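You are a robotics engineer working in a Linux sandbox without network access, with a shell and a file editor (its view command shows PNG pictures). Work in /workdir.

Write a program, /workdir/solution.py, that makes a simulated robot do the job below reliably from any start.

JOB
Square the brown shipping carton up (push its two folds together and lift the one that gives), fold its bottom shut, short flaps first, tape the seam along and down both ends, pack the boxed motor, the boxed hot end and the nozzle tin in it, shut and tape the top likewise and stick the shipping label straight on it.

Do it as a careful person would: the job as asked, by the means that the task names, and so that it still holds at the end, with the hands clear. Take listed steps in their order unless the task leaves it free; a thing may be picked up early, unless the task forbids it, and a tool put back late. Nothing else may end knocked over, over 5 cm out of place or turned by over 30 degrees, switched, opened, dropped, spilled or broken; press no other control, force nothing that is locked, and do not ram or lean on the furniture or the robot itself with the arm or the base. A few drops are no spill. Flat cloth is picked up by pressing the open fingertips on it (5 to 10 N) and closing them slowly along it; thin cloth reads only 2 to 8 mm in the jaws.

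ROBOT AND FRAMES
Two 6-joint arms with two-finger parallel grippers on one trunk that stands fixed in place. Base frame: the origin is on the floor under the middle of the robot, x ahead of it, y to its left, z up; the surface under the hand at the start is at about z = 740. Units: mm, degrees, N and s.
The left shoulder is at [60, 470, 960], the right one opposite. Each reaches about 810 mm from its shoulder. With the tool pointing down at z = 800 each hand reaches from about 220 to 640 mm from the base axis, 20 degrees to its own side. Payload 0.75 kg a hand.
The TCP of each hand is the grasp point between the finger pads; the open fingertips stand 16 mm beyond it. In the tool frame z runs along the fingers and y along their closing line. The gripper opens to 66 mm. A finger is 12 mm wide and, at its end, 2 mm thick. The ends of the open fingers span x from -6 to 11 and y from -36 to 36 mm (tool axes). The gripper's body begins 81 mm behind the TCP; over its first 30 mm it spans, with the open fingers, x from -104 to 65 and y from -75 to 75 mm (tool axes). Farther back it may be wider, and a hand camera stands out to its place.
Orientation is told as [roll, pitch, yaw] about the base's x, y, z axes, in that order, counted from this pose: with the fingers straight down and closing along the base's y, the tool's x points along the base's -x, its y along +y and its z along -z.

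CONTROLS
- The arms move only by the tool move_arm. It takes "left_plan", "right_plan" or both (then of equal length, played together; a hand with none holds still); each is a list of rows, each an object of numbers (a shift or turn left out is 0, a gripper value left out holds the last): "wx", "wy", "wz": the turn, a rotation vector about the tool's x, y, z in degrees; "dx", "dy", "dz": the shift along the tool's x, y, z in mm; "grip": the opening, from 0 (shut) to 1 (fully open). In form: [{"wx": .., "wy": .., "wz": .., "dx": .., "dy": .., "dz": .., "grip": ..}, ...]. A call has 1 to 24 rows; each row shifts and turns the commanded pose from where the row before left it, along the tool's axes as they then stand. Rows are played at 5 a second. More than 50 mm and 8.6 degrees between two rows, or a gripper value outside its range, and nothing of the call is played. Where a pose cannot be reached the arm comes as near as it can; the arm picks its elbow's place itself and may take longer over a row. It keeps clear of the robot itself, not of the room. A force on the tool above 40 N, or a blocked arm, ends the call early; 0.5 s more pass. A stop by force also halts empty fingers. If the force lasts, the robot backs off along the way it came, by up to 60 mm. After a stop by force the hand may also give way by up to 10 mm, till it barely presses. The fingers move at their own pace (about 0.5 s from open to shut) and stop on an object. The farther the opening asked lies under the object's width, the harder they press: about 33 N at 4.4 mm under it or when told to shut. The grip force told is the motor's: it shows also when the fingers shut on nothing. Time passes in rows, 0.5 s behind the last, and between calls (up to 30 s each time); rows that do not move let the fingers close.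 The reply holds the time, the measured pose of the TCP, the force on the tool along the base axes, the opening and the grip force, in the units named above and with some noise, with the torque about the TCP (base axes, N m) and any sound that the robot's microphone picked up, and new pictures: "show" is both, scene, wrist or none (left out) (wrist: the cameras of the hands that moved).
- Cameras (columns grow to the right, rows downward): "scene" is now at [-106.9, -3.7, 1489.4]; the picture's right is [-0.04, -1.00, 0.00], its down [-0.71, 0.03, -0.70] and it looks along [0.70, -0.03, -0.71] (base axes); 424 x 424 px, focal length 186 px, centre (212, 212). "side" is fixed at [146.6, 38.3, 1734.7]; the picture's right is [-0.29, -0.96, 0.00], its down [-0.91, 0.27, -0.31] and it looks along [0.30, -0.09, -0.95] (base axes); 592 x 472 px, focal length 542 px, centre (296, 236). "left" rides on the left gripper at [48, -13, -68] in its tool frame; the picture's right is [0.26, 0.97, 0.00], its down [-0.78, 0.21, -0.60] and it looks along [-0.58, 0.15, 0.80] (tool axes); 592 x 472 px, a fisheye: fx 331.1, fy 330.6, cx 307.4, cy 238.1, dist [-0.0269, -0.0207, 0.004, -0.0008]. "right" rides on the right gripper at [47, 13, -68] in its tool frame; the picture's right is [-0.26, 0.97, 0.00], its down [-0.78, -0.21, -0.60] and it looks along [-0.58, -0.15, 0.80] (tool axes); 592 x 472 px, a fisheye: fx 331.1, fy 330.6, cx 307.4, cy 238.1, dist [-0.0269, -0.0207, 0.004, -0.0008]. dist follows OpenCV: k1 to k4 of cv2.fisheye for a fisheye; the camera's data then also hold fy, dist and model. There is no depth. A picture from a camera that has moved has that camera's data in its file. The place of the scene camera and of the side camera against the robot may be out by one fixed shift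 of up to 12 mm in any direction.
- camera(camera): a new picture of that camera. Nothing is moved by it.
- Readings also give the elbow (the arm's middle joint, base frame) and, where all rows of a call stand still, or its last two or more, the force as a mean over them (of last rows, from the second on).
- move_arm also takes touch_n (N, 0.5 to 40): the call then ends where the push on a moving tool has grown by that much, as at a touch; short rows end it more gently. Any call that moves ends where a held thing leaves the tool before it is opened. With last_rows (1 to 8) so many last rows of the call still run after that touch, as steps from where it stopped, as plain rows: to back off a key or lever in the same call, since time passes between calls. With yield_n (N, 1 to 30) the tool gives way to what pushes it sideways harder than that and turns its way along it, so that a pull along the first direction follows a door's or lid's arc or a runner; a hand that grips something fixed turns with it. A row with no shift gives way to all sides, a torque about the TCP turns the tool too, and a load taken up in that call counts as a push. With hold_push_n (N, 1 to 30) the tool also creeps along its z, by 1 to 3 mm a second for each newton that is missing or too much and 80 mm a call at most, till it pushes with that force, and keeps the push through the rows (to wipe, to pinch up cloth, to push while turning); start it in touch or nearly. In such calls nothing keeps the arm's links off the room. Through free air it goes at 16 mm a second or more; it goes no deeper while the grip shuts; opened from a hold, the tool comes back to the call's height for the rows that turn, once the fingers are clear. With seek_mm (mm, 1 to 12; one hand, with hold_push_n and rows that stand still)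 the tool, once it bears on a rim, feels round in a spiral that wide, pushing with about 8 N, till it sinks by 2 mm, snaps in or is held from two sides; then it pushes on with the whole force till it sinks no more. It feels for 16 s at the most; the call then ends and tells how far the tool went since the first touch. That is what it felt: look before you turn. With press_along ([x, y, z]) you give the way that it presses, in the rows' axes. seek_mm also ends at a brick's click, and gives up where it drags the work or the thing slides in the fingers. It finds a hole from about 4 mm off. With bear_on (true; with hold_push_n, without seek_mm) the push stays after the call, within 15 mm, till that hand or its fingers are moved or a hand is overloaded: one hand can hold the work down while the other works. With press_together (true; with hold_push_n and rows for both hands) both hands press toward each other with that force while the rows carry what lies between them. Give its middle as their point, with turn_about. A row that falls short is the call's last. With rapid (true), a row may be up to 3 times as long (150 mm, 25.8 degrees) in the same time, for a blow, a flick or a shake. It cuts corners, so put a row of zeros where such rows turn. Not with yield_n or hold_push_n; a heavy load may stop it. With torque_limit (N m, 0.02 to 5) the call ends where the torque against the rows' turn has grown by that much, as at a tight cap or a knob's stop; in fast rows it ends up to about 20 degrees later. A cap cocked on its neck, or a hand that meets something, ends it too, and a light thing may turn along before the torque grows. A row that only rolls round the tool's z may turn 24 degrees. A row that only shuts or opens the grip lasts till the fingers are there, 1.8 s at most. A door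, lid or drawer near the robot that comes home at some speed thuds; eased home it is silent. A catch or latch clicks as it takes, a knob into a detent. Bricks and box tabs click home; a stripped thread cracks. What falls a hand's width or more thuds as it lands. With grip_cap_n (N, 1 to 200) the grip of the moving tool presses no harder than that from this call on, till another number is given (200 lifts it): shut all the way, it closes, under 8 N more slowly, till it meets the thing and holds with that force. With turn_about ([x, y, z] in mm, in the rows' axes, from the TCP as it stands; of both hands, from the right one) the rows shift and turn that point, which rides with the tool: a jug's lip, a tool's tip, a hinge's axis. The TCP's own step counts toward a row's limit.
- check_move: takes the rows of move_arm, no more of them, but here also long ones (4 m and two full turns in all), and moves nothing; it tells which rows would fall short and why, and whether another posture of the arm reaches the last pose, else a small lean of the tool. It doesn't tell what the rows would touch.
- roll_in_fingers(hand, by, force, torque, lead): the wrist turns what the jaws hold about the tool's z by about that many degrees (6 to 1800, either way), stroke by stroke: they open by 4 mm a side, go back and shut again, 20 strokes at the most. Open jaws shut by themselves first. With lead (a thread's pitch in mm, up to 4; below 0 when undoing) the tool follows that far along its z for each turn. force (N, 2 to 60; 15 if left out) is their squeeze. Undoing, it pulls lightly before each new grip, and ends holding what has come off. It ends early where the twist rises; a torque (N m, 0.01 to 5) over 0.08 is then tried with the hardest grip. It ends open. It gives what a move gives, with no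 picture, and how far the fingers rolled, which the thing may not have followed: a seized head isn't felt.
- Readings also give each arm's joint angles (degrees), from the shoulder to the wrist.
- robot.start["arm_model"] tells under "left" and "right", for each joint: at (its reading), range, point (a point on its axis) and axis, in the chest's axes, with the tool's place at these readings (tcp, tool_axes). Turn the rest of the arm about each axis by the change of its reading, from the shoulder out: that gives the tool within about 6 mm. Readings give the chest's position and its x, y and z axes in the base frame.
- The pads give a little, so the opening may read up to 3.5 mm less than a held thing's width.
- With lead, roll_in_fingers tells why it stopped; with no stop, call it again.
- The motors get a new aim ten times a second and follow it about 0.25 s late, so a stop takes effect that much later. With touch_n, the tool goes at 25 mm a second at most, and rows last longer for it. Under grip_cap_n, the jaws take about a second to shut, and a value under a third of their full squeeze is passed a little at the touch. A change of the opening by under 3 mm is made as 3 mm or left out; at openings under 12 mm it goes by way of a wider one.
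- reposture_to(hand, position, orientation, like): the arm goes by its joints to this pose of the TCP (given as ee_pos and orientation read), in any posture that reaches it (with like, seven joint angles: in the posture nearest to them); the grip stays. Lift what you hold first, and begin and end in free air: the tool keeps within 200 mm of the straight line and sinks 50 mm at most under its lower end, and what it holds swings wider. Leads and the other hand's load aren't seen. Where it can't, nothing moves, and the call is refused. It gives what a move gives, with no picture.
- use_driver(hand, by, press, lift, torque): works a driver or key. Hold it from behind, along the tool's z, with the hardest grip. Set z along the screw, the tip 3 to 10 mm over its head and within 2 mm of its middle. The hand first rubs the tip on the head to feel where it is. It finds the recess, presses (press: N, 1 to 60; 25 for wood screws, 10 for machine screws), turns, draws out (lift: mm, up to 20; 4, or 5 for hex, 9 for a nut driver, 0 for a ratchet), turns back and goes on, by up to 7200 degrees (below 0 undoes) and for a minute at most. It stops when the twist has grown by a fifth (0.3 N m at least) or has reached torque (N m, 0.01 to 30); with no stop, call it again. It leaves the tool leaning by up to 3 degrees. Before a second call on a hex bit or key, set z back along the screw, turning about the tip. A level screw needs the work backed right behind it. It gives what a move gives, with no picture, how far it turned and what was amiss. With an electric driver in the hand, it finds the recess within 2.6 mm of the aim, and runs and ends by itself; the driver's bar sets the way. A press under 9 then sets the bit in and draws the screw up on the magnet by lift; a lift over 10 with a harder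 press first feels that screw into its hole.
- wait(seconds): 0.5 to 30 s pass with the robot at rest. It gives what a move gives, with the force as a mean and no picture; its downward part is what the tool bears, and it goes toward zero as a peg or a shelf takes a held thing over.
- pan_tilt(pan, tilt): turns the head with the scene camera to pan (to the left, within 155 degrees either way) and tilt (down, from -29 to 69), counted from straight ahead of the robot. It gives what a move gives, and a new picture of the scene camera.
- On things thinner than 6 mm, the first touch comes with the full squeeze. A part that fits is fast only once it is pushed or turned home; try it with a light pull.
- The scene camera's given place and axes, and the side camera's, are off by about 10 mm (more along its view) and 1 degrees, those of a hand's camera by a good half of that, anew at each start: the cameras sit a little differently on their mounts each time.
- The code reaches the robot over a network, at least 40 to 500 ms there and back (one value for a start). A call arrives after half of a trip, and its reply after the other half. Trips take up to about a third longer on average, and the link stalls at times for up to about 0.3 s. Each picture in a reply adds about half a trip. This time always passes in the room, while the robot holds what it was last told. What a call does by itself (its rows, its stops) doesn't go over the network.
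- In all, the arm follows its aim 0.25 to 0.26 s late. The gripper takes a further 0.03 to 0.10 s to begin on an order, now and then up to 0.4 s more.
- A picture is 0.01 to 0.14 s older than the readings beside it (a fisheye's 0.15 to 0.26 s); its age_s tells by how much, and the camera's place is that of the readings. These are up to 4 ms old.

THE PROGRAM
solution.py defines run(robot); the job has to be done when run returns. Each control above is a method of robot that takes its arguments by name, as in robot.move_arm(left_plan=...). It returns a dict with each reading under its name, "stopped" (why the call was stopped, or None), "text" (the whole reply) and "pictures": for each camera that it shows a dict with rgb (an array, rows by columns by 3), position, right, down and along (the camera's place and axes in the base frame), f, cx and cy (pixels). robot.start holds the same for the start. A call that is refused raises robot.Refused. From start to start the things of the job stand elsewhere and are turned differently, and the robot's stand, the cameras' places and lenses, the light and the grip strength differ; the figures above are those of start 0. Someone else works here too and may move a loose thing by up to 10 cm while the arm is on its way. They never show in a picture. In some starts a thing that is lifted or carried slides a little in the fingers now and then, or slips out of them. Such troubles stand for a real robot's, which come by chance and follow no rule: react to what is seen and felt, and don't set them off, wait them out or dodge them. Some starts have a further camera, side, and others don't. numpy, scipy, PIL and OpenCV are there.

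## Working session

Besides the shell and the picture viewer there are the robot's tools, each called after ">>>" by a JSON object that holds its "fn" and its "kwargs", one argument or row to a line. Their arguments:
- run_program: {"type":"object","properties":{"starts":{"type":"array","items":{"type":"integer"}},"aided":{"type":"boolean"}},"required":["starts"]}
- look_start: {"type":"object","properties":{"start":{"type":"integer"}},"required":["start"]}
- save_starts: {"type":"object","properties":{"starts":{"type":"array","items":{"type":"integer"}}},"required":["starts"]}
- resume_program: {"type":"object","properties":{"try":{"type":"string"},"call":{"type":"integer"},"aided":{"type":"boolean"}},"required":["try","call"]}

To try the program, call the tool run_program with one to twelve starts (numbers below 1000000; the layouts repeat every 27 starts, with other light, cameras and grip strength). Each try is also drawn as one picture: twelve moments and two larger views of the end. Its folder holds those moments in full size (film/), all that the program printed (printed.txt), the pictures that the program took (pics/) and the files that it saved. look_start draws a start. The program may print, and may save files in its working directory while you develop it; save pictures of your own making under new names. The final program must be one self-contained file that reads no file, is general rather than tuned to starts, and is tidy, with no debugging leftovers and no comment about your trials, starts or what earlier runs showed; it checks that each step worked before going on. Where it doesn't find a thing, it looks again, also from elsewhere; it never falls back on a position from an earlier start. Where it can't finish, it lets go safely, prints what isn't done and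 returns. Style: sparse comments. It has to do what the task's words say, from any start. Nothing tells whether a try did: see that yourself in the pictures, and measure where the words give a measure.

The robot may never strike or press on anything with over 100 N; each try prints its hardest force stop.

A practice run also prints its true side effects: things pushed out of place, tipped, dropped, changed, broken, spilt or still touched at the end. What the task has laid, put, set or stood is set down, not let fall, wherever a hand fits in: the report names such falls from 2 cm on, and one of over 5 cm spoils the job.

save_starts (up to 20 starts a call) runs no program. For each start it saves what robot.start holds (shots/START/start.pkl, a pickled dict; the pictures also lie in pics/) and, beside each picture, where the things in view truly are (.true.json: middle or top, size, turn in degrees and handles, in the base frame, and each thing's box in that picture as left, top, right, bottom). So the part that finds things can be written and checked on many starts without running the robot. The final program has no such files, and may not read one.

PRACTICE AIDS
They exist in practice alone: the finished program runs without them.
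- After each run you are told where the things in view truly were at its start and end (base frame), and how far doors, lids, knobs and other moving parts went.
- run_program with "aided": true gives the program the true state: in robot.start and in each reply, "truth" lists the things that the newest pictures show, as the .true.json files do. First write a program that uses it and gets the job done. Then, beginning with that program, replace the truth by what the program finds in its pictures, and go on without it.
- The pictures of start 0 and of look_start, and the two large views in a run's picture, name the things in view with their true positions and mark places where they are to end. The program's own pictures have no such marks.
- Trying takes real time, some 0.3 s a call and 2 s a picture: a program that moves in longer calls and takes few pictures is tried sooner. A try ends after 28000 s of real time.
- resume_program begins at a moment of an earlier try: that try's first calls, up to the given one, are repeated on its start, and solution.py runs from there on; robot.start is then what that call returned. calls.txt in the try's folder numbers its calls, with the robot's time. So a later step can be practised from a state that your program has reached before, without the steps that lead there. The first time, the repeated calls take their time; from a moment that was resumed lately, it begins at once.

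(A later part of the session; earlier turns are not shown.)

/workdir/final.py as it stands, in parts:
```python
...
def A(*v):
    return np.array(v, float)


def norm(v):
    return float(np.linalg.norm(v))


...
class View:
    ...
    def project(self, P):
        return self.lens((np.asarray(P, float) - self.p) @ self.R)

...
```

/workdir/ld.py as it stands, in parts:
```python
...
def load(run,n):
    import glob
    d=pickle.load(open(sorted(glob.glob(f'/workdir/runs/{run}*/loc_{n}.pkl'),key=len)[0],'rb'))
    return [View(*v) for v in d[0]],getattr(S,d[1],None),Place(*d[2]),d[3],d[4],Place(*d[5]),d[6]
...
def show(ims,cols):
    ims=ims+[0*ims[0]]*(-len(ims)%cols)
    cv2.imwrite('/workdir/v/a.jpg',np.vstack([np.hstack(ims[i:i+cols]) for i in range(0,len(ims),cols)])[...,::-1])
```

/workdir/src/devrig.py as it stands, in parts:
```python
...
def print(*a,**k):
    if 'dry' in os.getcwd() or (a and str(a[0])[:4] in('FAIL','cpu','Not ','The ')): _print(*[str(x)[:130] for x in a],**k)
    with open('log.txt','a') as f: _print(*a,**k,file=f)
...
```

```bash
cd /workdir && cat src/exp_all.py src/devrig.py lg.py picat.py ld.py | cut -c1-200
```

```text
def wrapm(name,after):
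    f=getattr(Job,name)
    def g(s,*a):
        r=f(s,*a)
        try: after(s,*a)
        except Exception as e: print('DEVERR',repr(e))
        return r
    setattr(Job,name,g)
def traced(b,name,*hands):
    f=getattr(Job,name)
    def g(s,*a):
        go=Job.go; trace(s,*hands)
        try: return f(s,*a)
        finally: Job.go=go
    setattr(Job,name,g)
for _n in ('survey','slide_flat','open_tube','square_up','fold_shut','tape_seam','lay_down','turn_over','pack_goods'): wrapm(_n,lambda s,n=_n:mark(s,n))
wrapm('pack',lambda s,g:st(s,'',g.name))
def _tr(s,*a):
    import traceback
    Exception.__init__(s,*a); print('TROUBLE',DEV[0].robot.n,str(s)[:90],[f'{f.name}:{f.lineno}' for f in traceback.extract_stack() if f.name not in('g','go','move','play','repeat','_tr','both','run',
Trouble.__init__=_tr
_init=Job.__init__
def init(s,r): _init(s,r); DEV[:]=[s]
Job.__init__=init
if not RESUME:
    def run(robot):
        try: main_run(Counter(robot))
        except Exception as e:
            import traceback; print('FAIL',repr(e),[f'{f.name}:{f.lineno}' for f in traceback.extract_tb(e.__traceback__)][-4:])
        finally: mark(DEV[0],'end'); pickle.dump(LOG,open('log.pkl','wb')); pickle.dump(STATES,open('states.pkl','wb')); print('cpu',round(time.process_time()))
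_rt=Job.run_tape
def rt(s):
    go=Job.go
    def g(s,**k):
        go(s,**k)
        if 'right' in k and s.robot.truth and k['speed']<9: snap(s,'scene'); gunstate(s); print(' w',s.width('right'),s.robot.n)
    Job.go=g
    try: _rt(s)
    finally: Job.go=go
Job.run_tape=rt
_sit=Job.seam_is_taped
def sit(s):
    r=_sit(s); print('TAPE',r); return r
Job.seam_is_taped=sit


import pickle, os, time
np.set_printoptions(precision=2,suppress=True,linewidth=150)
_print=print
def print(*a,**k):
    if 'dry' in os.getcwd() or (a and str(a[0])[:4] in('FAIL','cpu','Not ','The ')): _print(*[str(x)[:130] for x in a],**k)
    with open('log.txt','a') as f: _print(*a,**k,file=f)
class Counter:
    def __init__(s, robot): s.r=robot; s.n=0; s.start=robot.start; s.Refused=robot.Refused; s.truth=robot.start.get('truth',[]); s.T={}
    def __getattr__(s, k):
        f=getattr(s.r,k)
        def g(**kw):
            r=f(**kw); s.n+=1
            if 'truth' in r: s.truth=r['truth']
            if r.get('stopped'): print('STOP',s.n,r['stopped'][:95])
            if k=='reposture_to' and s.n>2: print('  resync',s.n,kw['hand'])
            for l in r.get('text','').split('\n'):
                if k!='camera' and l.strip() and not l.startswith(('clock','left_','right_','left joints','right joints','chest','head','stopped','stops so far')) and 'png' not in l: print('  TEXT',s.
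            return r
        return g
def freeze(v):
    if isinstance(v,dict): return {k:freeze(x) for k,x in v.items()}
    if isinstance(v,list): return [freeze(x) for x in v]
    if isinstance(v,(Pose,Place,Good)): return ('@',type(v).__name__,tuple(v))
    return ('@',v.__name__,None) if callable(v) else v
def thaw(v):
    if isinstance(v,dict): return {k:thaw(x) for k,x in v.items()}
    if isinstance(v,list): return [thaw(x) for x in v]
    if isinstance(v,tuple) and len(v)==3 and isinstance(v[0],str) and v[0]=='@': return globals()[v[1]](*v[2]) if v[2] else globals()[v[1]]
    return v
def dev(robot, cls=None):
    c=Counter(robot); b=(cls or Rig).__new__(cls or Rig)
    if RESUME:
        import glob
        for run,n in (RESUME if isinstance(RESUME,list) else [RESUME]):
            d=f'/workdir/runs/{run}/'; t=[float(l.split()[1]) for l in open(d+'calls.txt') if l.split()[0]==str(n)][0]
            if abs(t-robot.start['clock'])<0.35: break
        print('RESUME',run,n,t,robot.start['clock'])
        b.__init__(c); m=max(k for k in [int(f.split('_')[-1][:-4]) for f in glob.glob(d+'mark_*')] if k<=n)
        b.__dict__.update(thaw(pickle.load(open(d+f'mark_{m}.pkl','rb'))))
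        if m!=n and os.path.exists(d+'states.pkl'): b.__dict__.update(thaw(pickle.loads(pickle.load(open(d+'states.pkl','rb'))[n])[1])); b.reply=robot.start
        b.robot=c; c.n=n; c.run=run
        return b
    b.__init__(c); b.take_command(*HANDS,within=0)
    f='/workdir/cal/%d_%d.pkl'%tuple(np.round(robot.start['pictures']['scene']['f']*A(10,0)+A(0,robot.start['head pan, tilt'][1]*10)))
    if os.path.exists(f):
        b.zero,b.mount,b.scene_error,b.masks=pickle.load(open(f,'rb'))
        for h in HANDS: b.goal[h]=b.goal[h]+b.zero[h]
    else:
        b.survey(); pickle.dump((b.zero,b.mount,b.scene_error,b.masks),open('cal_'+os.path.basename(f),'wb'))
    b.park(*HANDS)
    return b
def mark(b,name):
    print('MARK',name,b.robot.n)
    d={k:v for k,v in b.__dict__.items() if k not in('robot','views')}; d['reply']={k:v for k,v in b.reply.items() if k!='pictures'}
    pickle.dump(freeze(d),open(f'mark_{b.robot.n}.pkl','wb'))
def truth(b):
    return {t['name'].replace('brown shipping carton', 'c').replace(' flap', ''): t for t in b.robot.truth}
def fmt(v,d=0): return '['+' '.join(f'{x:.{d}f}' for x in v)+']'
def rep(b,*hands):
    for h in hands or HANDS:
        p,R=b.pose(h); a=b.aimed(h)
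        print(f"#{b.robot.n} {h[0]} at{fmt(p)} e{fmt(p-a.p)}{fmt(rotvec(R@a.R.T))} F{fmt(b.reply[h+'_contact_force'])} q{fmt(b.joints(h))} w{b.width(h)}")
def carton(b):
    T = truth(b)
    known=[T[n]['now'] if n!='c back wall' else 180-T[n]['now'] for n in ('c left wall','c right wall','c back wall') if n in T]
    a=known[0] if known else 88
    P,Q,U,V=[],[],[],[]
    l,h,w=np.eye(3); s=l*cos(a)+w*sin(a); m=l*sin(a)-w*cos(a)
    for n,p,ax,e in (('front',-75*s-1.75*w,l,50.5),('back',75*s+1.75*w,-l,50.5),('left',-110*l-1.75*m,-s,47),('right',110*l+1.75*m,s,47)):
        t=T.get('c' if n=='front' else f'c {n} wall')
        if t: P.append(p); Q.append(t['centre'])
        if t and n in('left','back'): U.append(-h); V.append(t['axis'])
        for end,k in (('top',1),('bottom',-1)):
            t=T.get(f'c {n} {end}')
            if t: P.append(p+k*e*h); Q.append(t['pivot']); U.append(k*ax); V.append(t['axis'])
    if 'c inside' in T: P.append(-75*s+74.5*w-44.5*h); Q.append(T['c inside']['top'])
    P,Q=np.array(P),np.array(Q)
    R=Rot.align_vectors(np.vstack([Q-Q.mean(0),100*np.array(V)]),np.vstack([P-P.mean(0),100*np.array(U)]))[0].as_matrix()
    return Q.mean(0)-R@P.mean(0),R[:,0],R[:,2],R[:,1],a
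def st(b,tag='',*names):
    T = truth(b)
    o = ' '.join(f"{''.join(w[0] for w in n.split()[1:])}={t['now']:.0f}" for n, t in sorted(T.items()) if 'now' in t and abs(t['now'])>1.5 and 'wall' not in n)
    try:
        c,l,w,h,a=carton(b); o+=f" a={a:.0f} c{fmt(c)} l{atan2(l[1],l[0]):.0f}/{l[2]*57:.0f} hz{h[2]:.2f}"
    except Exception: o+=' ?'
    for n in names:
        if n in T: o += f" | {n[-6:]} {fmt(T[n].get('centre', T[n].get('top')))} y{T[n].get('yaw')} t{T[n].get('tilt')}"
    print(' T',tag,o)
_locate=locate; DEV=[]
def locate(views,model,guess,*a,**k):
    t=time.process_time(); f=_locate(views,model,guess,*a,**k); b=DEV[0]
    pickle.dump(([(v.pic,v.p,v.R,v.mask) for v in views],model.__name__,tuple(guess),a,k,tuple(f),b.robot.truth),open(f'loc_{b.robot.n}.pkl','wb'))
    print(f'#{b.robot.n} SEE {model.__name__[:7]} {fmt(f.p)} {f.yaw:.0f} {fmt(f.angles)} m{f.match:.2f}',end='')
    if guess.angles and b.robot.truth: st(b)
    else: print()
    return f
def trace(b,*hands):
    go=type(b).go
    def g(s,**k):
        r=go(s,**k); hs=[h for h in hands if h in k]
        if hs: rep(s,*hs)
        if 'gun' in hands and 'right' in k: gunstate(s)
        st(s,s.robot.n); return r
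    type(b).go=g
LOG=[]; STATES={}; _play=Rig.play
def play(s,paths,**k):
    import traceback
    who=[f.name for f in traceback.extract_stack() if f.name not in('go','both','move','play','g')][-1]
    _play(s,paths,**k)
    STATES[s.robot.n]=pickle.dumps((who,freeze({k:v for k,v in s.__dict__.items() if k not in('robot','views','masks','reply') and not (callable(v) and k!='model')}))) if hasattr(s.robot,'n') else 0
    for h,p in paths.items(): LOG.append((who,h,s.goal[h],s.way[h],s.trim[h],s.joints(h),sum(np.array_equal(q,p[-1]) for q in p),s.force(h)))
Rig.play=play
def run(robot):
    b=dev(robot,globals().get('Job')); DEV.append(b)
    try: exp(b)
    except Exception as e:
        import traceback; print('FAIL',repr(e),[f'{f.name}:{f.lineno}' for f in traceback.extract_tb(e.__traceback__)][1:])
    finally: mark(b,'end'); pickle.dump(LOG,open('log.pkl','wb')); pickle.dump(STATES,open('states.pkl','wb')); print('cpu',round(time.process_time()))
def snap(b,*cams):
    for c in cams or ('side',): b.robot.camera(camera=c)
def gunstate(b):
    T=truth(b); g=T.get('red tape gun')
    if not g or not g.get('handles'): return print(' gun ?')
    p,R=b.pose('right'); h=A(*g['handles'][0]); v=A(*g['centre'])-h
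    G=Rot.align_vectors([unit(v),-R[:,1]],[unit(A(93.7,16.6,0)),Y],weights=[1000,1])[0].as_matrix()
    P=h+G@A(234,-33.5,0); u=v@R; o=f" gun t{atan2(u[2],u[0]):.0f} sk{atan2(u[1],np.hypot(u[0],u[2]))+10:.0f} reach{fmt((P-p-R@PIVOT)@G)} F{fmt(b.force('right'))} q3={b.joints('right')[2]:.0f}"
    try:
        c,l,w,hh,a=carton(b); l=heading(b.carton.yaw+wrap(atan2(l[1],l[0])-b.carton.yaw,180)); o+=f" swz{fmt(np.array([-l,np.cross(Z,l),Z])@(P-c-54*Z))}"
    except Exception: pass
    print(o,end='')
from ld import *
import sys
L=pickle.load(open(f'runs/{sys.argv[1]}_start{sys.argv[2]}/log.pkl','rb'))
for l in L:
    if any(a in l[0] for a in sys.argv[3:]): print(l[0][:9],l[1][0],fmt(chain(l[1],l[5])[2]),'e',fmt(chain(l[1],l[5])[2]-chain(l[1],l[2])[2]),fmt(l[5]-l[2],1),fmt(l[2]),'F',fmt(l[7]))
# picat.py RUNDIR call... -> picture files of camera calls
import sys,os,re
d='runs/'+sys.argv[1]
calls=[l.split() for l in open(d+'/calls.txt') if l[0].isdigit()]
cams=[int(c[0]) for c in calls if c[3]=='camera']
P=sorted(f for f in os.listdir(d+'/pics') if f.endswith('png'))
P=P[len(P)-len(cams):]
m=dict(zip(cams,P))
print(' '.join(d+'/pics/'+m[int(c)] for c in sys.argv[2:]))
import pickle, numpy as np, cv2
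import solution as S
from solution import *
locate=S._locate; print=S._print
def load(run,n):
    import glob
    d=pickle.load(open(sorted(glob.glob(f'/workdir/runs/{run}*/loc_{n}.pkl'),key=len)[0],'rb'))
    return [View(*v) for v in d[0]],getattr(S,d[1],None),Place(*d[2]),d[3],d[4],Place(*d[5]),d[6]
def overlay(view,shape,place,size=500):
    W=rot(Z,place.yaw); P,T=shape.seen_from((view.p-place.p)@W); px=view.project(P@W.T+place.p)
    px0=np.clip(px,0,np.array(view.rgb.shape[1::-1])); lo,hi=px0.min(0)-15,px0.max(0)+15; k=size/max(hi-lo)
    im=cv2.warpAffine(view.rgb,np.array([[k,0,-lo[0]*k],[0,k,-lo[1]*k]]),(size,size),flags=cv2.INTER_CUBIC)
    for x,y in (px-lo)*k: cv2.circle(im,(int(x),int(y)),1,(0,255,0),-1)
    return im
def show(ims,cols):
    ims=ims+[0*ims[0]]*(-len(ims)%cols)
    cv2.imwrite('/workdir/v/a.jpg',np.vstack([np.hstack(ims[i:i+cols]) for i in range(0,len(ims),cols)])[...,::-1])
```

```bash
cd /workdir && for s in 10 1 15 2 4 6 24 25; do echo == $s; awk '/MARK tape_seam/{n++} n==2' runs/106_start$s/log.txt | cut -c1-130 | head -12; done; cat src/see.py | sed -n 1,259p | grep -n "label" ; cat runs/106_start10/printed.txt | tail -5; ls runs/106_start10 | head -30 | tr '\n' ' '
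```

```text
== 10
MARK tape_seam 517
  resync 519 right
#521 SEE label_s [424 -396 829] -6 [] m0.77
#537 SEE label_s [376 -74 845] -47 [] m0.45
#541 SEE label_s [377 -65 845] -38 [] m0.44
  TEXT 545 right hand out of reach, approached as far as the arm can: row 7 (row 7: the arm would meet the robot's body; short by 
  resync 560 left
#562 SEE label_s [366 -50 845] -39 [] m0.72
The carton is packed, taped and labelled.
MARK end 563
cpu 198
== 1
MARK tape_seam 535
#538 SEE label_s [443 -452 829] 11 [] m0.82
#553 SEE label_s [343 -20 845] -38 [] m0.36
#557 SEE label_s [372 -56 845] -40 [] m0.35
#561 SEE label_s [411 -116 845] -38 [] m0.38
#565 SEE label_s [358 -23 845] -50 [] m0.37
#586 SEE label_s [396 -83 845] -29 [] m0.63
TROUBLE 586 the label is not straight ['_run_code:88', 'label_carton:1347', 'stick_label:1343']
  resync 596 left
  resync 597 right
#600 SEE upright [402 -45 740] -48 [93 90 90 90 90] m0.38 T  bb=90 bt=90 fb=90 ft=90 lb=90 lt=90 rt=90 a=87 c[399 -45 792] l-48/-0
#603 SEE label_s [478 -466 829] 11 [] m0.40
== 15
MARK tape_seam 585
#588 SEE label_s [408 -401 829] -2 [] m0.78
#604 SEE label_s [340 -20 845] -38 [] m0.37
#608 SEE label_s [322 -67 845] -38 [] m0.42
#612 SEE label_s [353 -15 845] -33 [] m0.40
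#616 SEE label_s [330 -58 845] -33 [] m0.44
  resync 636 left
#638 SEE label_s [324 -44 845] -35 [] m0.42
TROUBLE 638 the label is not straight ['_run_code:88', 'label_carton:1347', 'stick_label:1343']
#650 SEE upright [403 -23 740] -37 [94 90 90 90 90] m0.32 T  bb=90 bt=90 fb=90 ft=90 lb=90 lt=90 a=87 c[404 -23 792] l-36/0 hz1.00
  resync 652 right
#654 SEE label_s [432 -423 829] -2 [] m0.50
== 2
MARK tape_seam 539
#542 SEE label_s [400 -443 829] -0 [] m0.79
#555 SEE label_s [342 -22 845] -37 [] m0.36
#559 SEE label_s [314 -61 845] -37 [] m0.43
#563 SEE label_s [333 -60 845] -31 [] m0.44
  resync 566 left
#568 SEE label_s [335 -60 845] -31 [] m0.41
  resync 588 left
#590 SEE label_s [334 -49 845] -32 [] m0.45
TROUBLE 590 the label is not straight ['_run_code:88', 'label_carton:1347', 'stick_label:1343']
  resync 600 left
#603 SEE upright [413 -26 740] -32 [93 90 90 90 90] m0.34 T  bb=90 bt=90 fb=90 ft=90 lb=90 lt=90 a=87 c[401 -28 792] l-33/0 hz1.00
== 4
MARK tape_seam 547
  resync 549 right
#551 SEE label_s [421 -443 829] -0 [] m0.66
#566 SEE label_s [378 -76 845] -42 [] m0.46
#570 SEE label_s [379 -67 845] -38 [] m0.45
  TEXT 574 right hand out of reach, approached as far as the arm can: row 2 (row 2: the arm would meet the robot's body; short by 
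  TEXT 575 right hand out of reach, approached as far as the arm can: row 1 (row 1: the arm would meet the robot's body; short by 
  resync 589 left
#591 SEE label_s [365 -45 845] -43 [] m0.76
TROUBLE 591 the label is not straight ['_run_code:88', 'label_carton:1347', 'stick_label:1343']
  resync 601 left
  resync 602 right
== 6
MARK tape_seam 530
  resync 532 right
#534 SEE label_s [394 -396 829] -2 [] m0.75
#547 SEE label_s [343 -19 845] -38 [] m0.42
#551 SEE label_s [316 -57 845] -38 [] m0.43
#555 SEE label_s [339 -56 845] -31 [] m0.47
#559 SEE label_s [354 -59 845] -27 [] m0.46
  resync 579 left
#581 SEE label_s [359 -57 845] -28 [] m0.44
TROUBLE 581 the label is not straight ['_run_code:88', 'label_carton:1347', 'stick_label:1343']
#593 SEE upright [430 -24 740] -28 [93 90 90 90 90] m0.35 T  bb=90 bt=90 fb=90 ft=90 lb=90 lt=90 a=87 c[429 -29 792] l-29/0 hz1.00
#596 SEE label_s [362 -292 829] -1 [] m0.49
== 24
MARK tape_seam 639
  resync 641 right
#643 SEE label_s [394 -417 829] 6 [] m0.67
#657 SEE label_s [361 -87 845] -64 [] m0.40
#661 SEE label_s [373 -61 845] -37 [] m0.45
#665 SEE label_s [378 -65 845] -38 [] m0.44
  TEXT 669 right hand out of reach, approached as far as the arm can: row 5 (row 5: the arm would meet the robot's body; short by 
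STOP 670 stopped in row 3 (right hand): the force on the tool passed its limit at 40 N (the readings are
TROUBLE 670 an arm was stopped in row 3 (right hand): the force on the tool passed its limit at 40 N ( ['_run_code:88', 'label_car
  resync 681 left
  resync 682 right
#685 SEE upright [394 -39 740] -40 [93 90 90 90 90] m0.37 T  bb=90 bt=90 ft=90 lb=90 lt=90 rt=90 a=87 c[401 -41 792] l-39/-0 hz1.0
== 25
MARK tape_seam 528
#531 SEE label_s [445 -451 829] 5 [] m0.73
#547 SEE label_s [375 -63 845] -39 [] m0.51
#551 SEE label_s [376 -64 845] -38 [] m0.51
  TEXT 555 right hand out of reach, approached as far as the arm can: row 4 (row 4: the arm would meet the robot's body; short by 
STOP 556 stopped in row 3 (right hand): the force on the tool passed its limit at 40 N (the readings are
TROUBLE 556 an arm was stopped in row 3 (right hand): the force on the tool passed its limit at 40 N ( ['_run_code:88', 'label_car
  resync 567 left
  resync 568 right
#571 SEE upright [397 -45 740] -39 [93 90 90 90 90] m0.37 T  bb=90 bt=90 ft=90 lb=90 lt=90 rt=90 a=87 c[393 -39 792] l-39/-0 hz1.0
  resync 573 right
#575 SEE label_s [481 -469 829] 5 [] m0.41
223:def label_shape():
The carton is packed, taped and labelled.
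cpu 198
calls.txt film film.png loc_101.pkl loc_130.pkl loc_140.pkl loc_150.pkl loc_159.pkl loc_163.pkl loc_168.pkl loc_171.pkl loc_179.pkl loc_183.pkl loc_20.pkl loc_221.pkl loc_229.pkl loc_23.pkl loc_239.pkl loc_248.pkl loc_260.pkl loc_27.pkl loc_276.pkl loc_285.pkl loc_289.pkl loc_295.pkl loc_298.pkl loc_312.pkl loc_316.pkl loc_319.pkl loc_324.pkl 
```

```bash
cd /workdir && cat src/see.py
```

```text
# ---------------------------------------------------------------- finding things

BENCH, BENCH_EDGE, BOARD, CARD = 740.0, 240.0, 14.0, 3.5
HANDLE, ROLL, ROLLER = A(48, 0, 43), A(130.5, 26.5, 67), A(234, -33.5, 43)


class Place(NamedTuple):
    """Where a thing stands: a point, its turn, the angles of its hinges and how well it matched the pictures."""
    p: np.ndarray
    yaw: float
    angles: tuple = ()
    match: float = 0.0

    @property
    def along(self):
        return heading(self.yaw)

    @property
    def across(self):
        return heading(self.yaw + 90)

    def at(self, s, t, z=0.0):
        return self.p + s * self.along + t * self.across + z * Z

    def near(self, other, mm, degrees):
        return norm((self.p - other.p)[:2]) < mm and abs(wrap(self.yaw - other.yaw)) < degrees


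def bearing(hand, target):
    return atan2(target[1] - 470 * SIDE[hand], target[0] - 60)


def vantage(hand, target, far, tilt):
    """A pose from which the hand's camera sees the target past the fingers."""
    azimuth = bearing(hand, target)
    R = aim(azimuth, tilt)
    return Pose(target - far * aim(azimuth, tilt + 21)[:, 2] - R @ A(47, -13 * SIDE[hand], -68), R)


class Edges:
    """A picture's edges, sorted by direction."""

    def __init__(self, view):
        self.view, self.maps = view, {}
        light = np.log(view.rgb.astype(np.float32) + 15)
        grey = light.mean(2, keepdims=True)
        image = cv2.GaussianBlur(grey, (0, 0), 0.9)[..., None] + 2 * cv2.GaussianBlur(light - grey, (0, 0), 1.5)
        gx, gy = (cv2.Sobel(image, cv2.CV_32F, *order) / 8 for order in ((1, 0), (0, 1)))
        xx, xy, yy = (gx * gx).mean(2), (gx * gy).mean(2), (gy * gy).mean(2)
        angle, power = 0.5 * np.arctan2(2 * xy, xx - yy), np.hypot(2 * xy, xx - yy)
        rows, cols = np.indices(power.shape, dtype=np.float32)
        self.clear = cv2.erode(view.mask, np.ones((7, 7)), borderValue=0) > 0
        strength = self.clear * power / (power + 2 * np.median(power[self.clear]) + 3e-5)
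        for k in (-1, 1):
            strength *= power >= cv2.remap(power, cols + k * np.cos(angle), rows + k * np.sin(angle), cv2.INTER_LINEAR)
        self.sorted = [strength * np.exp(-(wrap(np.degrees(angle) + 90 - 15 * k, 180) / 18) ** 2) for k in range(12)]

    def support(self, P, T, slack):
        """How well edges through the points P along T agree with the picture; 0 where it can't tell."""
        px = self.view.project(P)
        d = self.view.project(P + T) - px
        blur = int(slack * self.view.f[0] / norm(P.reshape(-1, 3).mean(0) - self.view.p))
        if blur not in self.maps:
            disc = cv2.getStructuringElement(cv2.MORPH_ELLIPSE, (2 * (blur // 2) + 1,) * 2)
            sigma = 0.9 + 0.5 * blur
            maps = [cv2.GaussianBlur(cv2.dilate(m, disc), (0, 0), sigma) * max(1, 2.5 * sigma / len(disc)) for m in self.sorted]
            self.maps[blur] = (np.minimum(maps, 1) - 0.2) * self.clear
        maps = self.maps[blur]
        k = np.rint(atan2(d[..., 1], d[..., 0]) / 15).astype(int) % 12
        (u, c), (v, r) = (np.modf(np.clip(px[..., i], 0, maps.shape[2 - i] - 2)) for i in (0, 1))
        c, r = c.astype(int), r.astype(int)
        return ((maps[k, r, c] * (1 - u) + maps[k, r, c + 1] * u) * (1 - v)
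                + (maps[k, r + 1, c] * (1 - u) + maps[k, r + 1, c + 1] * u) * v)


class Shape:
    """Points on the edges of blocks (a corner and three sides each) and of level rings (middle and radius)."""

    def __init__(self, blocks=(), rings=(), spacing=6):
        self.blocks, P, T = np.array(blocks).reshape(-1, 4, 3), [], []
        for corner, *sides in self.blocks:
            for k, side in enumerate(sides):
                n = int(norm(side) / spacing + 0.3)
                starts = corner + np.array([0 * side, sides[k - 1], sides[k - 2], sides[k - 1] + sides[k - 2]])
                P.append((starts + (np.arange(n)[:, None, None] + 0.5) / max(n, 1) * side).reshape(-1, 3))
                T.append(np.tile(unit(side), (4 * n, 1)))
        for middle, radius in rings:
            spokes = np.array([heading(a) for a in np.arange(0, 360, 40 * spacing / radius)])
            P.append(middle + radius * spokes)
            T.append(np.cross(Z, spokes))
        self.P, self.T, self.spacing = np.vstack(P), np.vstack(T), spacing

    def seen_from(self, eye):
        inverse, pad = np.linalg.inv(self.blocks[:, 1:]), 0.05 / np.linalg.norm(self.blocks[:, None, 1:], axis=-1)
        u, d = (self.P - self.blocks[:, :1]) @ inverse, (eye - self.P) @ inverse + 1e-9
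        t0, t1 = (pad - u) / d, (1 - pad - u) / d
        free = ~(np.maximum(np.minimum(t0, t1).max(-1), 0) < np.maximum(t0, t1).min(-1)).any(0)
        return self.P[free], self.T[free]


def cuboid(length, width, low, high, middle=0.0):
    return A(middle - length / 2, -width / 2, low), length * X, width * Y, (high - low) * Z


def tube(skew, upper, lower):
    """The carton about its middle, with the flaps' angles at either end in the order front, right, back, left."""
    slant, corner, blocks = heading(skew), -110 * X - 75 * heading(skew), []
    for k, (way, length, half) in enumerate(((X, 220, 50.5), (slant, 150, 46.5), (-X, 220, 50.5), (-slant, 150, 46.5))):
        out = np.cross(way, Z)
        blocks.append((corner - half * Z, length * way, CARD * out, 2 * half * Z))
        for up, f in ((Z, upper[k]), (-Z, lower[k])):
            face = out * cos(f) + up * sin(f)
            blocks.append((corner + half * up + 2 * way + CARD / 2 * (out - face), (length - 4) * way, CARD * face,
                           75.8 * (up * cos(f) - out * sin(f))))
        corner = corner + length * way
    return np.array(blocks)


def raised(blocks, z):
    return Shape(blocks + np.array([z * Z, 0 * Z, 0 * Z, 0 * Z]), spacing=14)


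def lying(skew, far=0):
    return raised(tube(skew, [0] * 4, [far] * 4) @ rot(X, 90).T, CARD + 75 * sin(skew))


def on_side(skew):
    return lying(skew, 90)


def upside_down(skew, *flaps):
    return raised(tube(skew, flaps, [0] * 4), 126.3)


def upright(skew, *flaps):
    return raised(tube(skew, flaps, [90] * 4), 52.3)


def agreement(pictures, shape, about, places):
    """The pictures' support for the shape at each of the places (x, y, z, yaw), and the number of points judged."""
    total, count = np.zeros(len(places)), 0
    turns = Rot.from_euler('z', places[:, 3:], degrees=True).as_matrix().transpose(0, 2, 1)
    for edges, slack in pictures:
        P, T = shape.seen_from((edges.view.p - about[:3]) @ rot(Z, about[3]))
        step = 1 + len(P) * len(places) // 600000
        votes = edges.support(P[::step] @ turns + places[:, None, :3], T[::step] @ turns, slack)
        total, count = total + step * votes.sum(1), count + step * np.count_nonzero(votes[0])
    return total, count


def explained(pictures, shape, x):
    """How much of the pictures' edges the shape accounts for at the place x, counting edges that coincide only once."""
    total, W = 0, rot(Z, x[3])
    for edges, slack in pictures:
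        P, T = shape.seen_from((edges.view.p - x[:3]) @ W)
        P, T = P @ W.T + x[:3], T @ W.T
        px, ends = ((edges.view.project(Q) @ (1, 1j)).astype(np.complex64) for Q in (P, P + shape.spacing * T))
        length = np.abs(ends - px) + 1e-3
        way = (ends - px) / length
        offset = (px[:, None] - px) * way.conj()
        alike = (np.abs((way[:, None] * way.conj()).imag) < 0.25) * np.clip(1.4 - np.abs(offset.imag) / 4, 0, 1)
        crowd = (alike * np.maximum(0, 1 - np.abs(offset.real) / length)).sum(1)
        total += edges.support(P, T, slack) @ (length / crowd)
    return total


def locate(views, model, guess, mm, degrees, hinges=(), rise=0):
    """Fits the model to the pictures within mm and degrees of the guess; hinges gives the range of each angle."""
    edges = [Edges(view) for view in views]

    def grid(x, step, n, m):
        spin = min(degrees / m, step * 57 / size)
        axes = [np.arange(-k, k + 1) * d for k, d in ((n, step), (n, step), (int(rise > 0 and n < 3), step), (m * (degrees > 0), spin))]
        return x + np.stack(np.meshgrid(*axes, indexing='ij'), -1).reshape(-1, 4)

    def refine(x, angles, shares=(0.43, 0.21)):
        for step in coarse * A(*shares):
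            pictures, places = [(e, step) for e in edges], grid(x, step, 2, 2)
            x = places[agreement(pictures, model(*angles), x, places)[0].argmax()]
            for k, (low, high) in enumerate(hinges):
                fine = step * (1.3 if k else 0.6)
                tries = np.arange(low, high + 0.1, fine) if step > 0.3 * coarse else np.unique(np.clip(angles[k] + fine * np.arange(-2, 3), low, high))
                places = x[None] if k else grid(x, step, 1, 1)
                shapes = [model(*angles[:k], a, *angles[k + 1:]) for a in tries]
                scores = np.array([[explained(pictures, s, x)] if k else agreement(pictures, s, x, places)[0] for s in shapes])
                i, j = np.unravel_index(scores.argmax(), scores.shape)
                x, angles = places[j], (*angles[:k], float(tries[i]), *angles[k + 1:])
        score, count = agreement([(e, 1) for e in edges], model(*angles), x, x[None])
        return score[0], count, x, angles

    shape, x = model(*guess.angles), np.append(guess.p, guess.yaw)
    size = np.linalg.norm(shape.P[:, :2], axis=1).mean()
    coarse = np.clip(norm(views[0].p - guess.p) / 50, 2.5, 7)
    places = grid(x, coarse, max(3, int(mm / coarse)), max(1, int(degrees * size / 57 / coarse)))
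    scores, found = agreement([(e, coarse) for e in edges], shape, x, places)[0], [refine(x, guess.angles)]
    for _ in range(5):
        best = places[scores.argmax()]
        scores[np.linalg.norm((places - best) * A(1, 1, 1, size / 57), axis=1) < 15] = -np.inf
        found.append(refine(best, guess.angles))
    score, count, x, angles = refine(*max(found, key=lambda f: f[0])[2:], (0.36, 0.17, 0.09, 0.04))
    return Place(x[:3], x[3], angles, score / max(count, 0.25 * len(shape.P)) + 0.2)


def gun_shape():
    return Shape([cuboid(137, 21, 28, 58, 2)], [(ROLL, 54), (ROLL, 37.5), (ROLLER + 25.5 * Z, 11.5)])


def held_gun_shape():
    """The gun about the place of the grip, with the jaws' closing line as z."""
    blocks = [cuboid(137, 21, 28, 58, 2), (A(93, -11, 19), 75 * X, 75 * Y, 48 * Z), (ROLLER - A(11, 5, 25.5), 22 * X, 10 * Y, 51 * Z)]
    shape, W = Shape(blocks, [(ROLL, 54), (ROLL, 37.5), (ROLL - 48 * Z, 54)]), rot(X, 90)
    shape.blocks[:, 0] -= HANDLE
    shape.blocks, shape.P, shape.T = shape.blocks @ W, (shape.P - HANDLE) @ W, shape.T @ W
    return shape


def board_shape():
    return Shape([cuboid(150, 280, 0, BOARD)], spacing=12)


def label_shape():
    return Shape([cuboid(114, 76, -0.3, 0.2)])


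class Good(NamedTuple):
    name: str
    size: tuple
    colour: tuple
    spot: float
    lean: float
    roll: float

    def shape(self):
        length, width, height = self.size
        return Shape([cuboid(length, width, 0, height)]) if length > width else Shape(rings=[(height * Z, width / 2)])


def patch(middle, along, across, step=2):
    """A grid of points about the middle, reaching as far as the two vectors either way."""
    a, b = (np.linspace(-1, 1, round(2 * norm(v) / step) + 1) for v in (along, across))
    return middle + a[:, None, None] * along + b[:, None] * across


def spot_good(views, good, middle, reach):
    """Finds one of the goods by its colour, then by its edges."""
    P = patch(middle + good.size[2] * Z, 1.3 * reach * X, reach * Y)
    light = np.log(views[0].sample(P).astype(np.float32) + 15)
    seen = (views[0].sample(P, views[0].mask) > 250) & (P[..., 0] > BENCH_EDGE)
    like = (light - np.median(light[seen], axis=0)) @ A(*good.colour) * seen
    like = cv2.GaussianBlur(cv2.blur(like, (21, 21)) - 0.8 * cv2.blur(like, (55, 55)), (0, 0), 4)
    found = []
    for _ in range(2):
        best = P[np.unravel_index(like.argmax(), like.shape)]
        if like.max() > 0.1 and not any(f.match > 0.44 for f in found):
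            found.append(locate(views, good.shape, Place(best - good.size[2] * Z, -80), 28, 90 * (good.size[0] > good.size[1])))
        like[np.linalg.norm(P - best, axis=-1) < 60] = 0
    return max(found, key=lambda f: f.match, default=Place(middle, 0))
```

```bash
cd /workdir && cat > /tmp/t.py <<'E'
from ld import *
ims=[]
for run,n in (('106_start1',538),('106_start1',553),('106_start2',555),('106_start6',547),('106_start15',604),('106_start10',537),('106_start4',566),('106_start25',547),('106_start24',657)):
    views,model,guess,a,k,f,T=load(run,n)
    v=views[0]
    im=cv2.resize(v.rgb,(500,400))
    ims.append(im)
    for t in T:
        if 'label' in t['name']: print(run,n,{k:v for k,v in t.items() if k in('name','centre','top','yaw','tilt','size')})
show(ims,3)
E
./py /tmp/t.py
```

```text
106_start1 538 {'name': 'shipping label', 'centre': [439.0, -452.0, 829.0], 'size': [76.0, 114.0, 0.0], 'yaw': -79.0, 'tilt': 0}
106_start1 538 {'name': 'label feeder', 'centre': [465.0, -447.0, 791.0], 'size': [120.0, 118.0, 75.0], 'yaw': -79.0, 'tilt': 0}
106_start1 553 {'name': 'shipping label', 'centre': [368.0, -60.0, 856.0], 'size': [76.0, 114.0, 0.0], 'yaw': -132.0, 'tilt': 18}
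106_start2 555 {'name': 'shipping label', 'centre': [288.0, -96.0, 870.0], 'size': [76.0, 114.0, 0.0], 'yaw': 135.0, 'tilt': 11}
106_start6 547 {'name': 'shipping label', 'centre': [322.0, -80.0, 843.0], 'size': [76.0, 114.0, 0.0], 'yaw': 136.0, 'tilt': 90}
106_start6 547 {'name': 'label feeder', 'centre': [417.0, -401.0, 791.0], 'size': [120.0, 118.0, 75.0], 'yaw': -92.0, 'tilt': 0}
106_start15 604 {'name': 'shipping label', 'centre': [330.0, -100.0, 849.0], 'size': [76.0, 114.0, 0.0], 'yaw': 170.0, 'tilt': 17}
106_start10 537 {'name': 'shipping label', 'centre': [370.0, -72.0, 854.0], 'size': [76.0, 114.0, 0.0], 'yaw': -137.0, 'tilt': 10}
106_start4 566 {'name': 'shipping label', 'centre': [366.0, -69.0, 853.0], 'size': [76.0, 114.0, 0.0], 'yaw': -133.0, 'tilt': 9}
106_start25 547 {'name': 'shipping label', 'centre': [368.0, -55.0, 853.0], 'size': [76.0, 114.0, 0.0], 'yaw': -129.0, 'tilt': 10}
106_start24 657 {'name': 'shipping label', 'centre': [367.0, -84.0, 854.0], 'size': [76.0, 114.0, 0.0], 'yaw': -153.0, 'tilt': 11}
```

View /workdir/v/a.jpg

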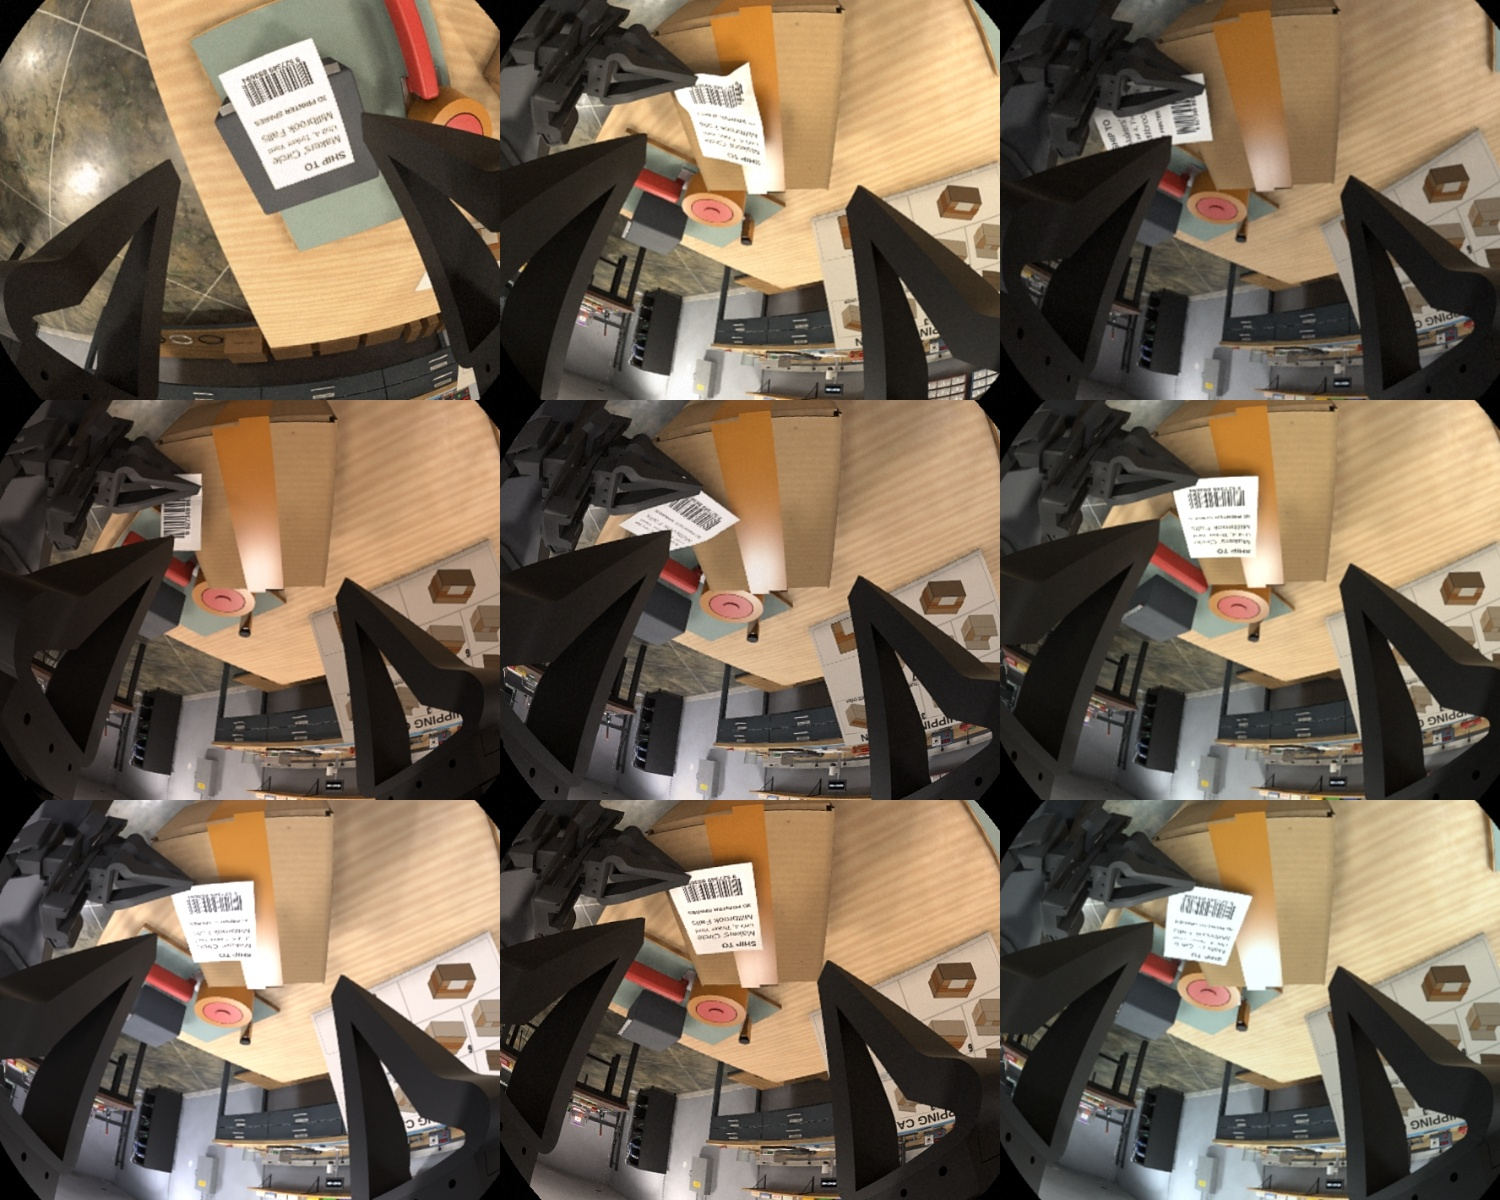

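```bash
cd /workdir
sed -n 1,129p src/kin.py | grep -v '^$' | cut -c1-170
```

```text
import itertools
import re
from contextlib import suppress
from typing import NamedTuple
import cv2
import numpy as np
from scipy.optimize import least_squares
from scipy.spatial.distance import cdist
from scipy.spatial.transform import Rotation as Rot
X, Y, Z = np.eye(3)
R0 = np.diag([-1.0, 1.0, -1.0])
HANDS = ('left', 'right')
SIDE = {'left': 1.0, 'right': -1.0}
def A(*v):
    return np.array(v, float)
def norm(v):
    return float(np.linalg.norm(v))
def unit(v):
    return np.asarray(v, float) / norm(v)
def units(v):
    return v / np.linalg.norm(v, axis=-1, keepdims=True)
def sin(a):
    return np.sin(np.radians(a))
def cos(a):
    return np.cos(np.radians(a))
def atan2(y, x):
    return np.degrees(np.arctan2(y, x))
def wrap(a, period=360.0):
    return (a + period / 2) % period - period / 2
def rot(axis, deg):
    return Rot.from_rotvec(unit(axis) * np.radians(deg)).as_matrix()
def rotvec(R):
    return np.degrees(Rot.from_matrix(R).as_rotvec())
def turned(w):
    return Rot.from_rotvec(np.radians(w)).as_matrix()
def frame(z, x):
    z = unit(z)
    x = unit(x - z * (x @ z))
    return np.column_stack([x, np.cross(z, x), z])
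def heading(deg):
    return A(cos(deg), sin(deg), 0)
def aim(azimuth, tilt, roll=0.0):
    """Tool axes: fingers leaning by tilt from straight down toward azimuth, camera underneath at roll 0."""
    return rot(Z, azimuth) @ rot(Y, -tilt) @ R0 @ rot(Z, roll)
class Pose(NamedTuple):
    p: np.ndarray
    R: np.ndarray
    def __add__(self, shift):
        return Pose(self.p + shift, self.R)
    def __sub__(self, shift):
        return Pose(self.p - shift, self.R)
    def about(self, centre, W):
        return Pose(centre + W @ (self.p - centre), W @ self.R)
def tip(p, R):
    """The tool pose that puts the fingertips at p."""
    return Pose(p - R @ A(2, 0, 16), R)
def joints_for(hand, p, R, flip=False):
    """The six joint angles for a tool pose, or None out of reach."""
    s = SIDE[hand]
    w = p - 199.7 * R[:, 2] - A(60, 470 * s, 960)
    d = norm(w)
    if not 60 < d < 605:
        return None
    az = atan2(w[1], w[0])
    q2 = atan2(norm(w[:2]), w[2]) - np.degrees(np.arccos((305.85 ** 2 + d * d - 9e4) / (611.7 * d))) - 11.23
    q3 = 191.23 - np.degrees(np.arccos((305.85 ** 2 + 9e4 - d * d) / (600 * 305.85)))
    M = (rot(Z, az) @ rot(Y, q2 + q3)).T @ R
    k = -1.0 if flip else 1.0
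    q5 = k * np.degrees(np.arccos(np.clip(M[2, 2], -1, 1)))
    q4 = atan2(k * M[1, 2], k * M[0, 2])
    q6 = atan2(k * M[2, 1], -k * M[2, 0])
    return A(-s * az, q2, q3, -s * q4, q5, -s * q6)
def chain(hand, q):
    """Points and axes of the six joints, then the tool's place and axes."""
    s = SIDE[hand]
    R = rot(Z, -s * q[0])
    shoulder, across = A(60, 470 * s, 960), R[:, 1]
    R = R @ rot(Y, q[1])
    elbow = shoulder + R @ A(59.55, 0, 300)
    R = R @ rot(Y, q[2])
    fore = R[:, 2]
    wrist = elbow + 300 * fore
    R = R @ rot(Z, -s * q[3])
    pitch = R[:, 1]
    R = R @ rot(Y, q[4]) @ rot(Z, -s * q[5])
    points = np.array([shoulder, shoulder, elbow, wrist, wrist, wrist])
    axes = np.array([-s * Z, across, across, -s * fore, pitch, -s * R[:, 2]])
    return points, axes, wrist + 199.7 * R[:, 2], R
```

```bash
cd /workdir && cat > /tmp/t.py <<'E'
from ld import *
import glob
ims=[]
def crop(v,P,r,size=500):
    px=v.project(np.array([P,P+r*v.R[:,0]])); c=px[0]; h=norm(px[1]-px[0]); k=size/2/h
    return cv2.warpAffine(v.rgb,np.array([[k,0,size/2-c[0]*k],[0,k,size/2-c[1]*k]]),(size,size),flags=cv2.INTER_CUBIC)
for run,n in (('106_start1',538),('106_start1',603),('106_start15',654),('106_start25',575)):
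    views,model,guess,a,k,f,T=load(run,n)
    P=[A(*t['centre']) for t in T if t['name']=='label feeder'][0]
    ims.append(crop(views[0],P,110))
    if n==538: ims.append(crop(views[1],P,130)); print([t for t in T if 'label' in t['name']])
views,model,guess,a,k,f,T=load('106_start25',547)
ims.append(crop(views[0],A(470,-450,790),110))
show(ims,3)
E
./py /tmp/t.py
```

```text
Traceback (most recent call last):
  File "/tmp/t.py", line 11, in <module>
    if n==538: ims.append(crop(views[1],P,130)); print([t for t in T if 'label' in t['name']])
                               ~~~~~^^^
IndexError: list index out of range
```

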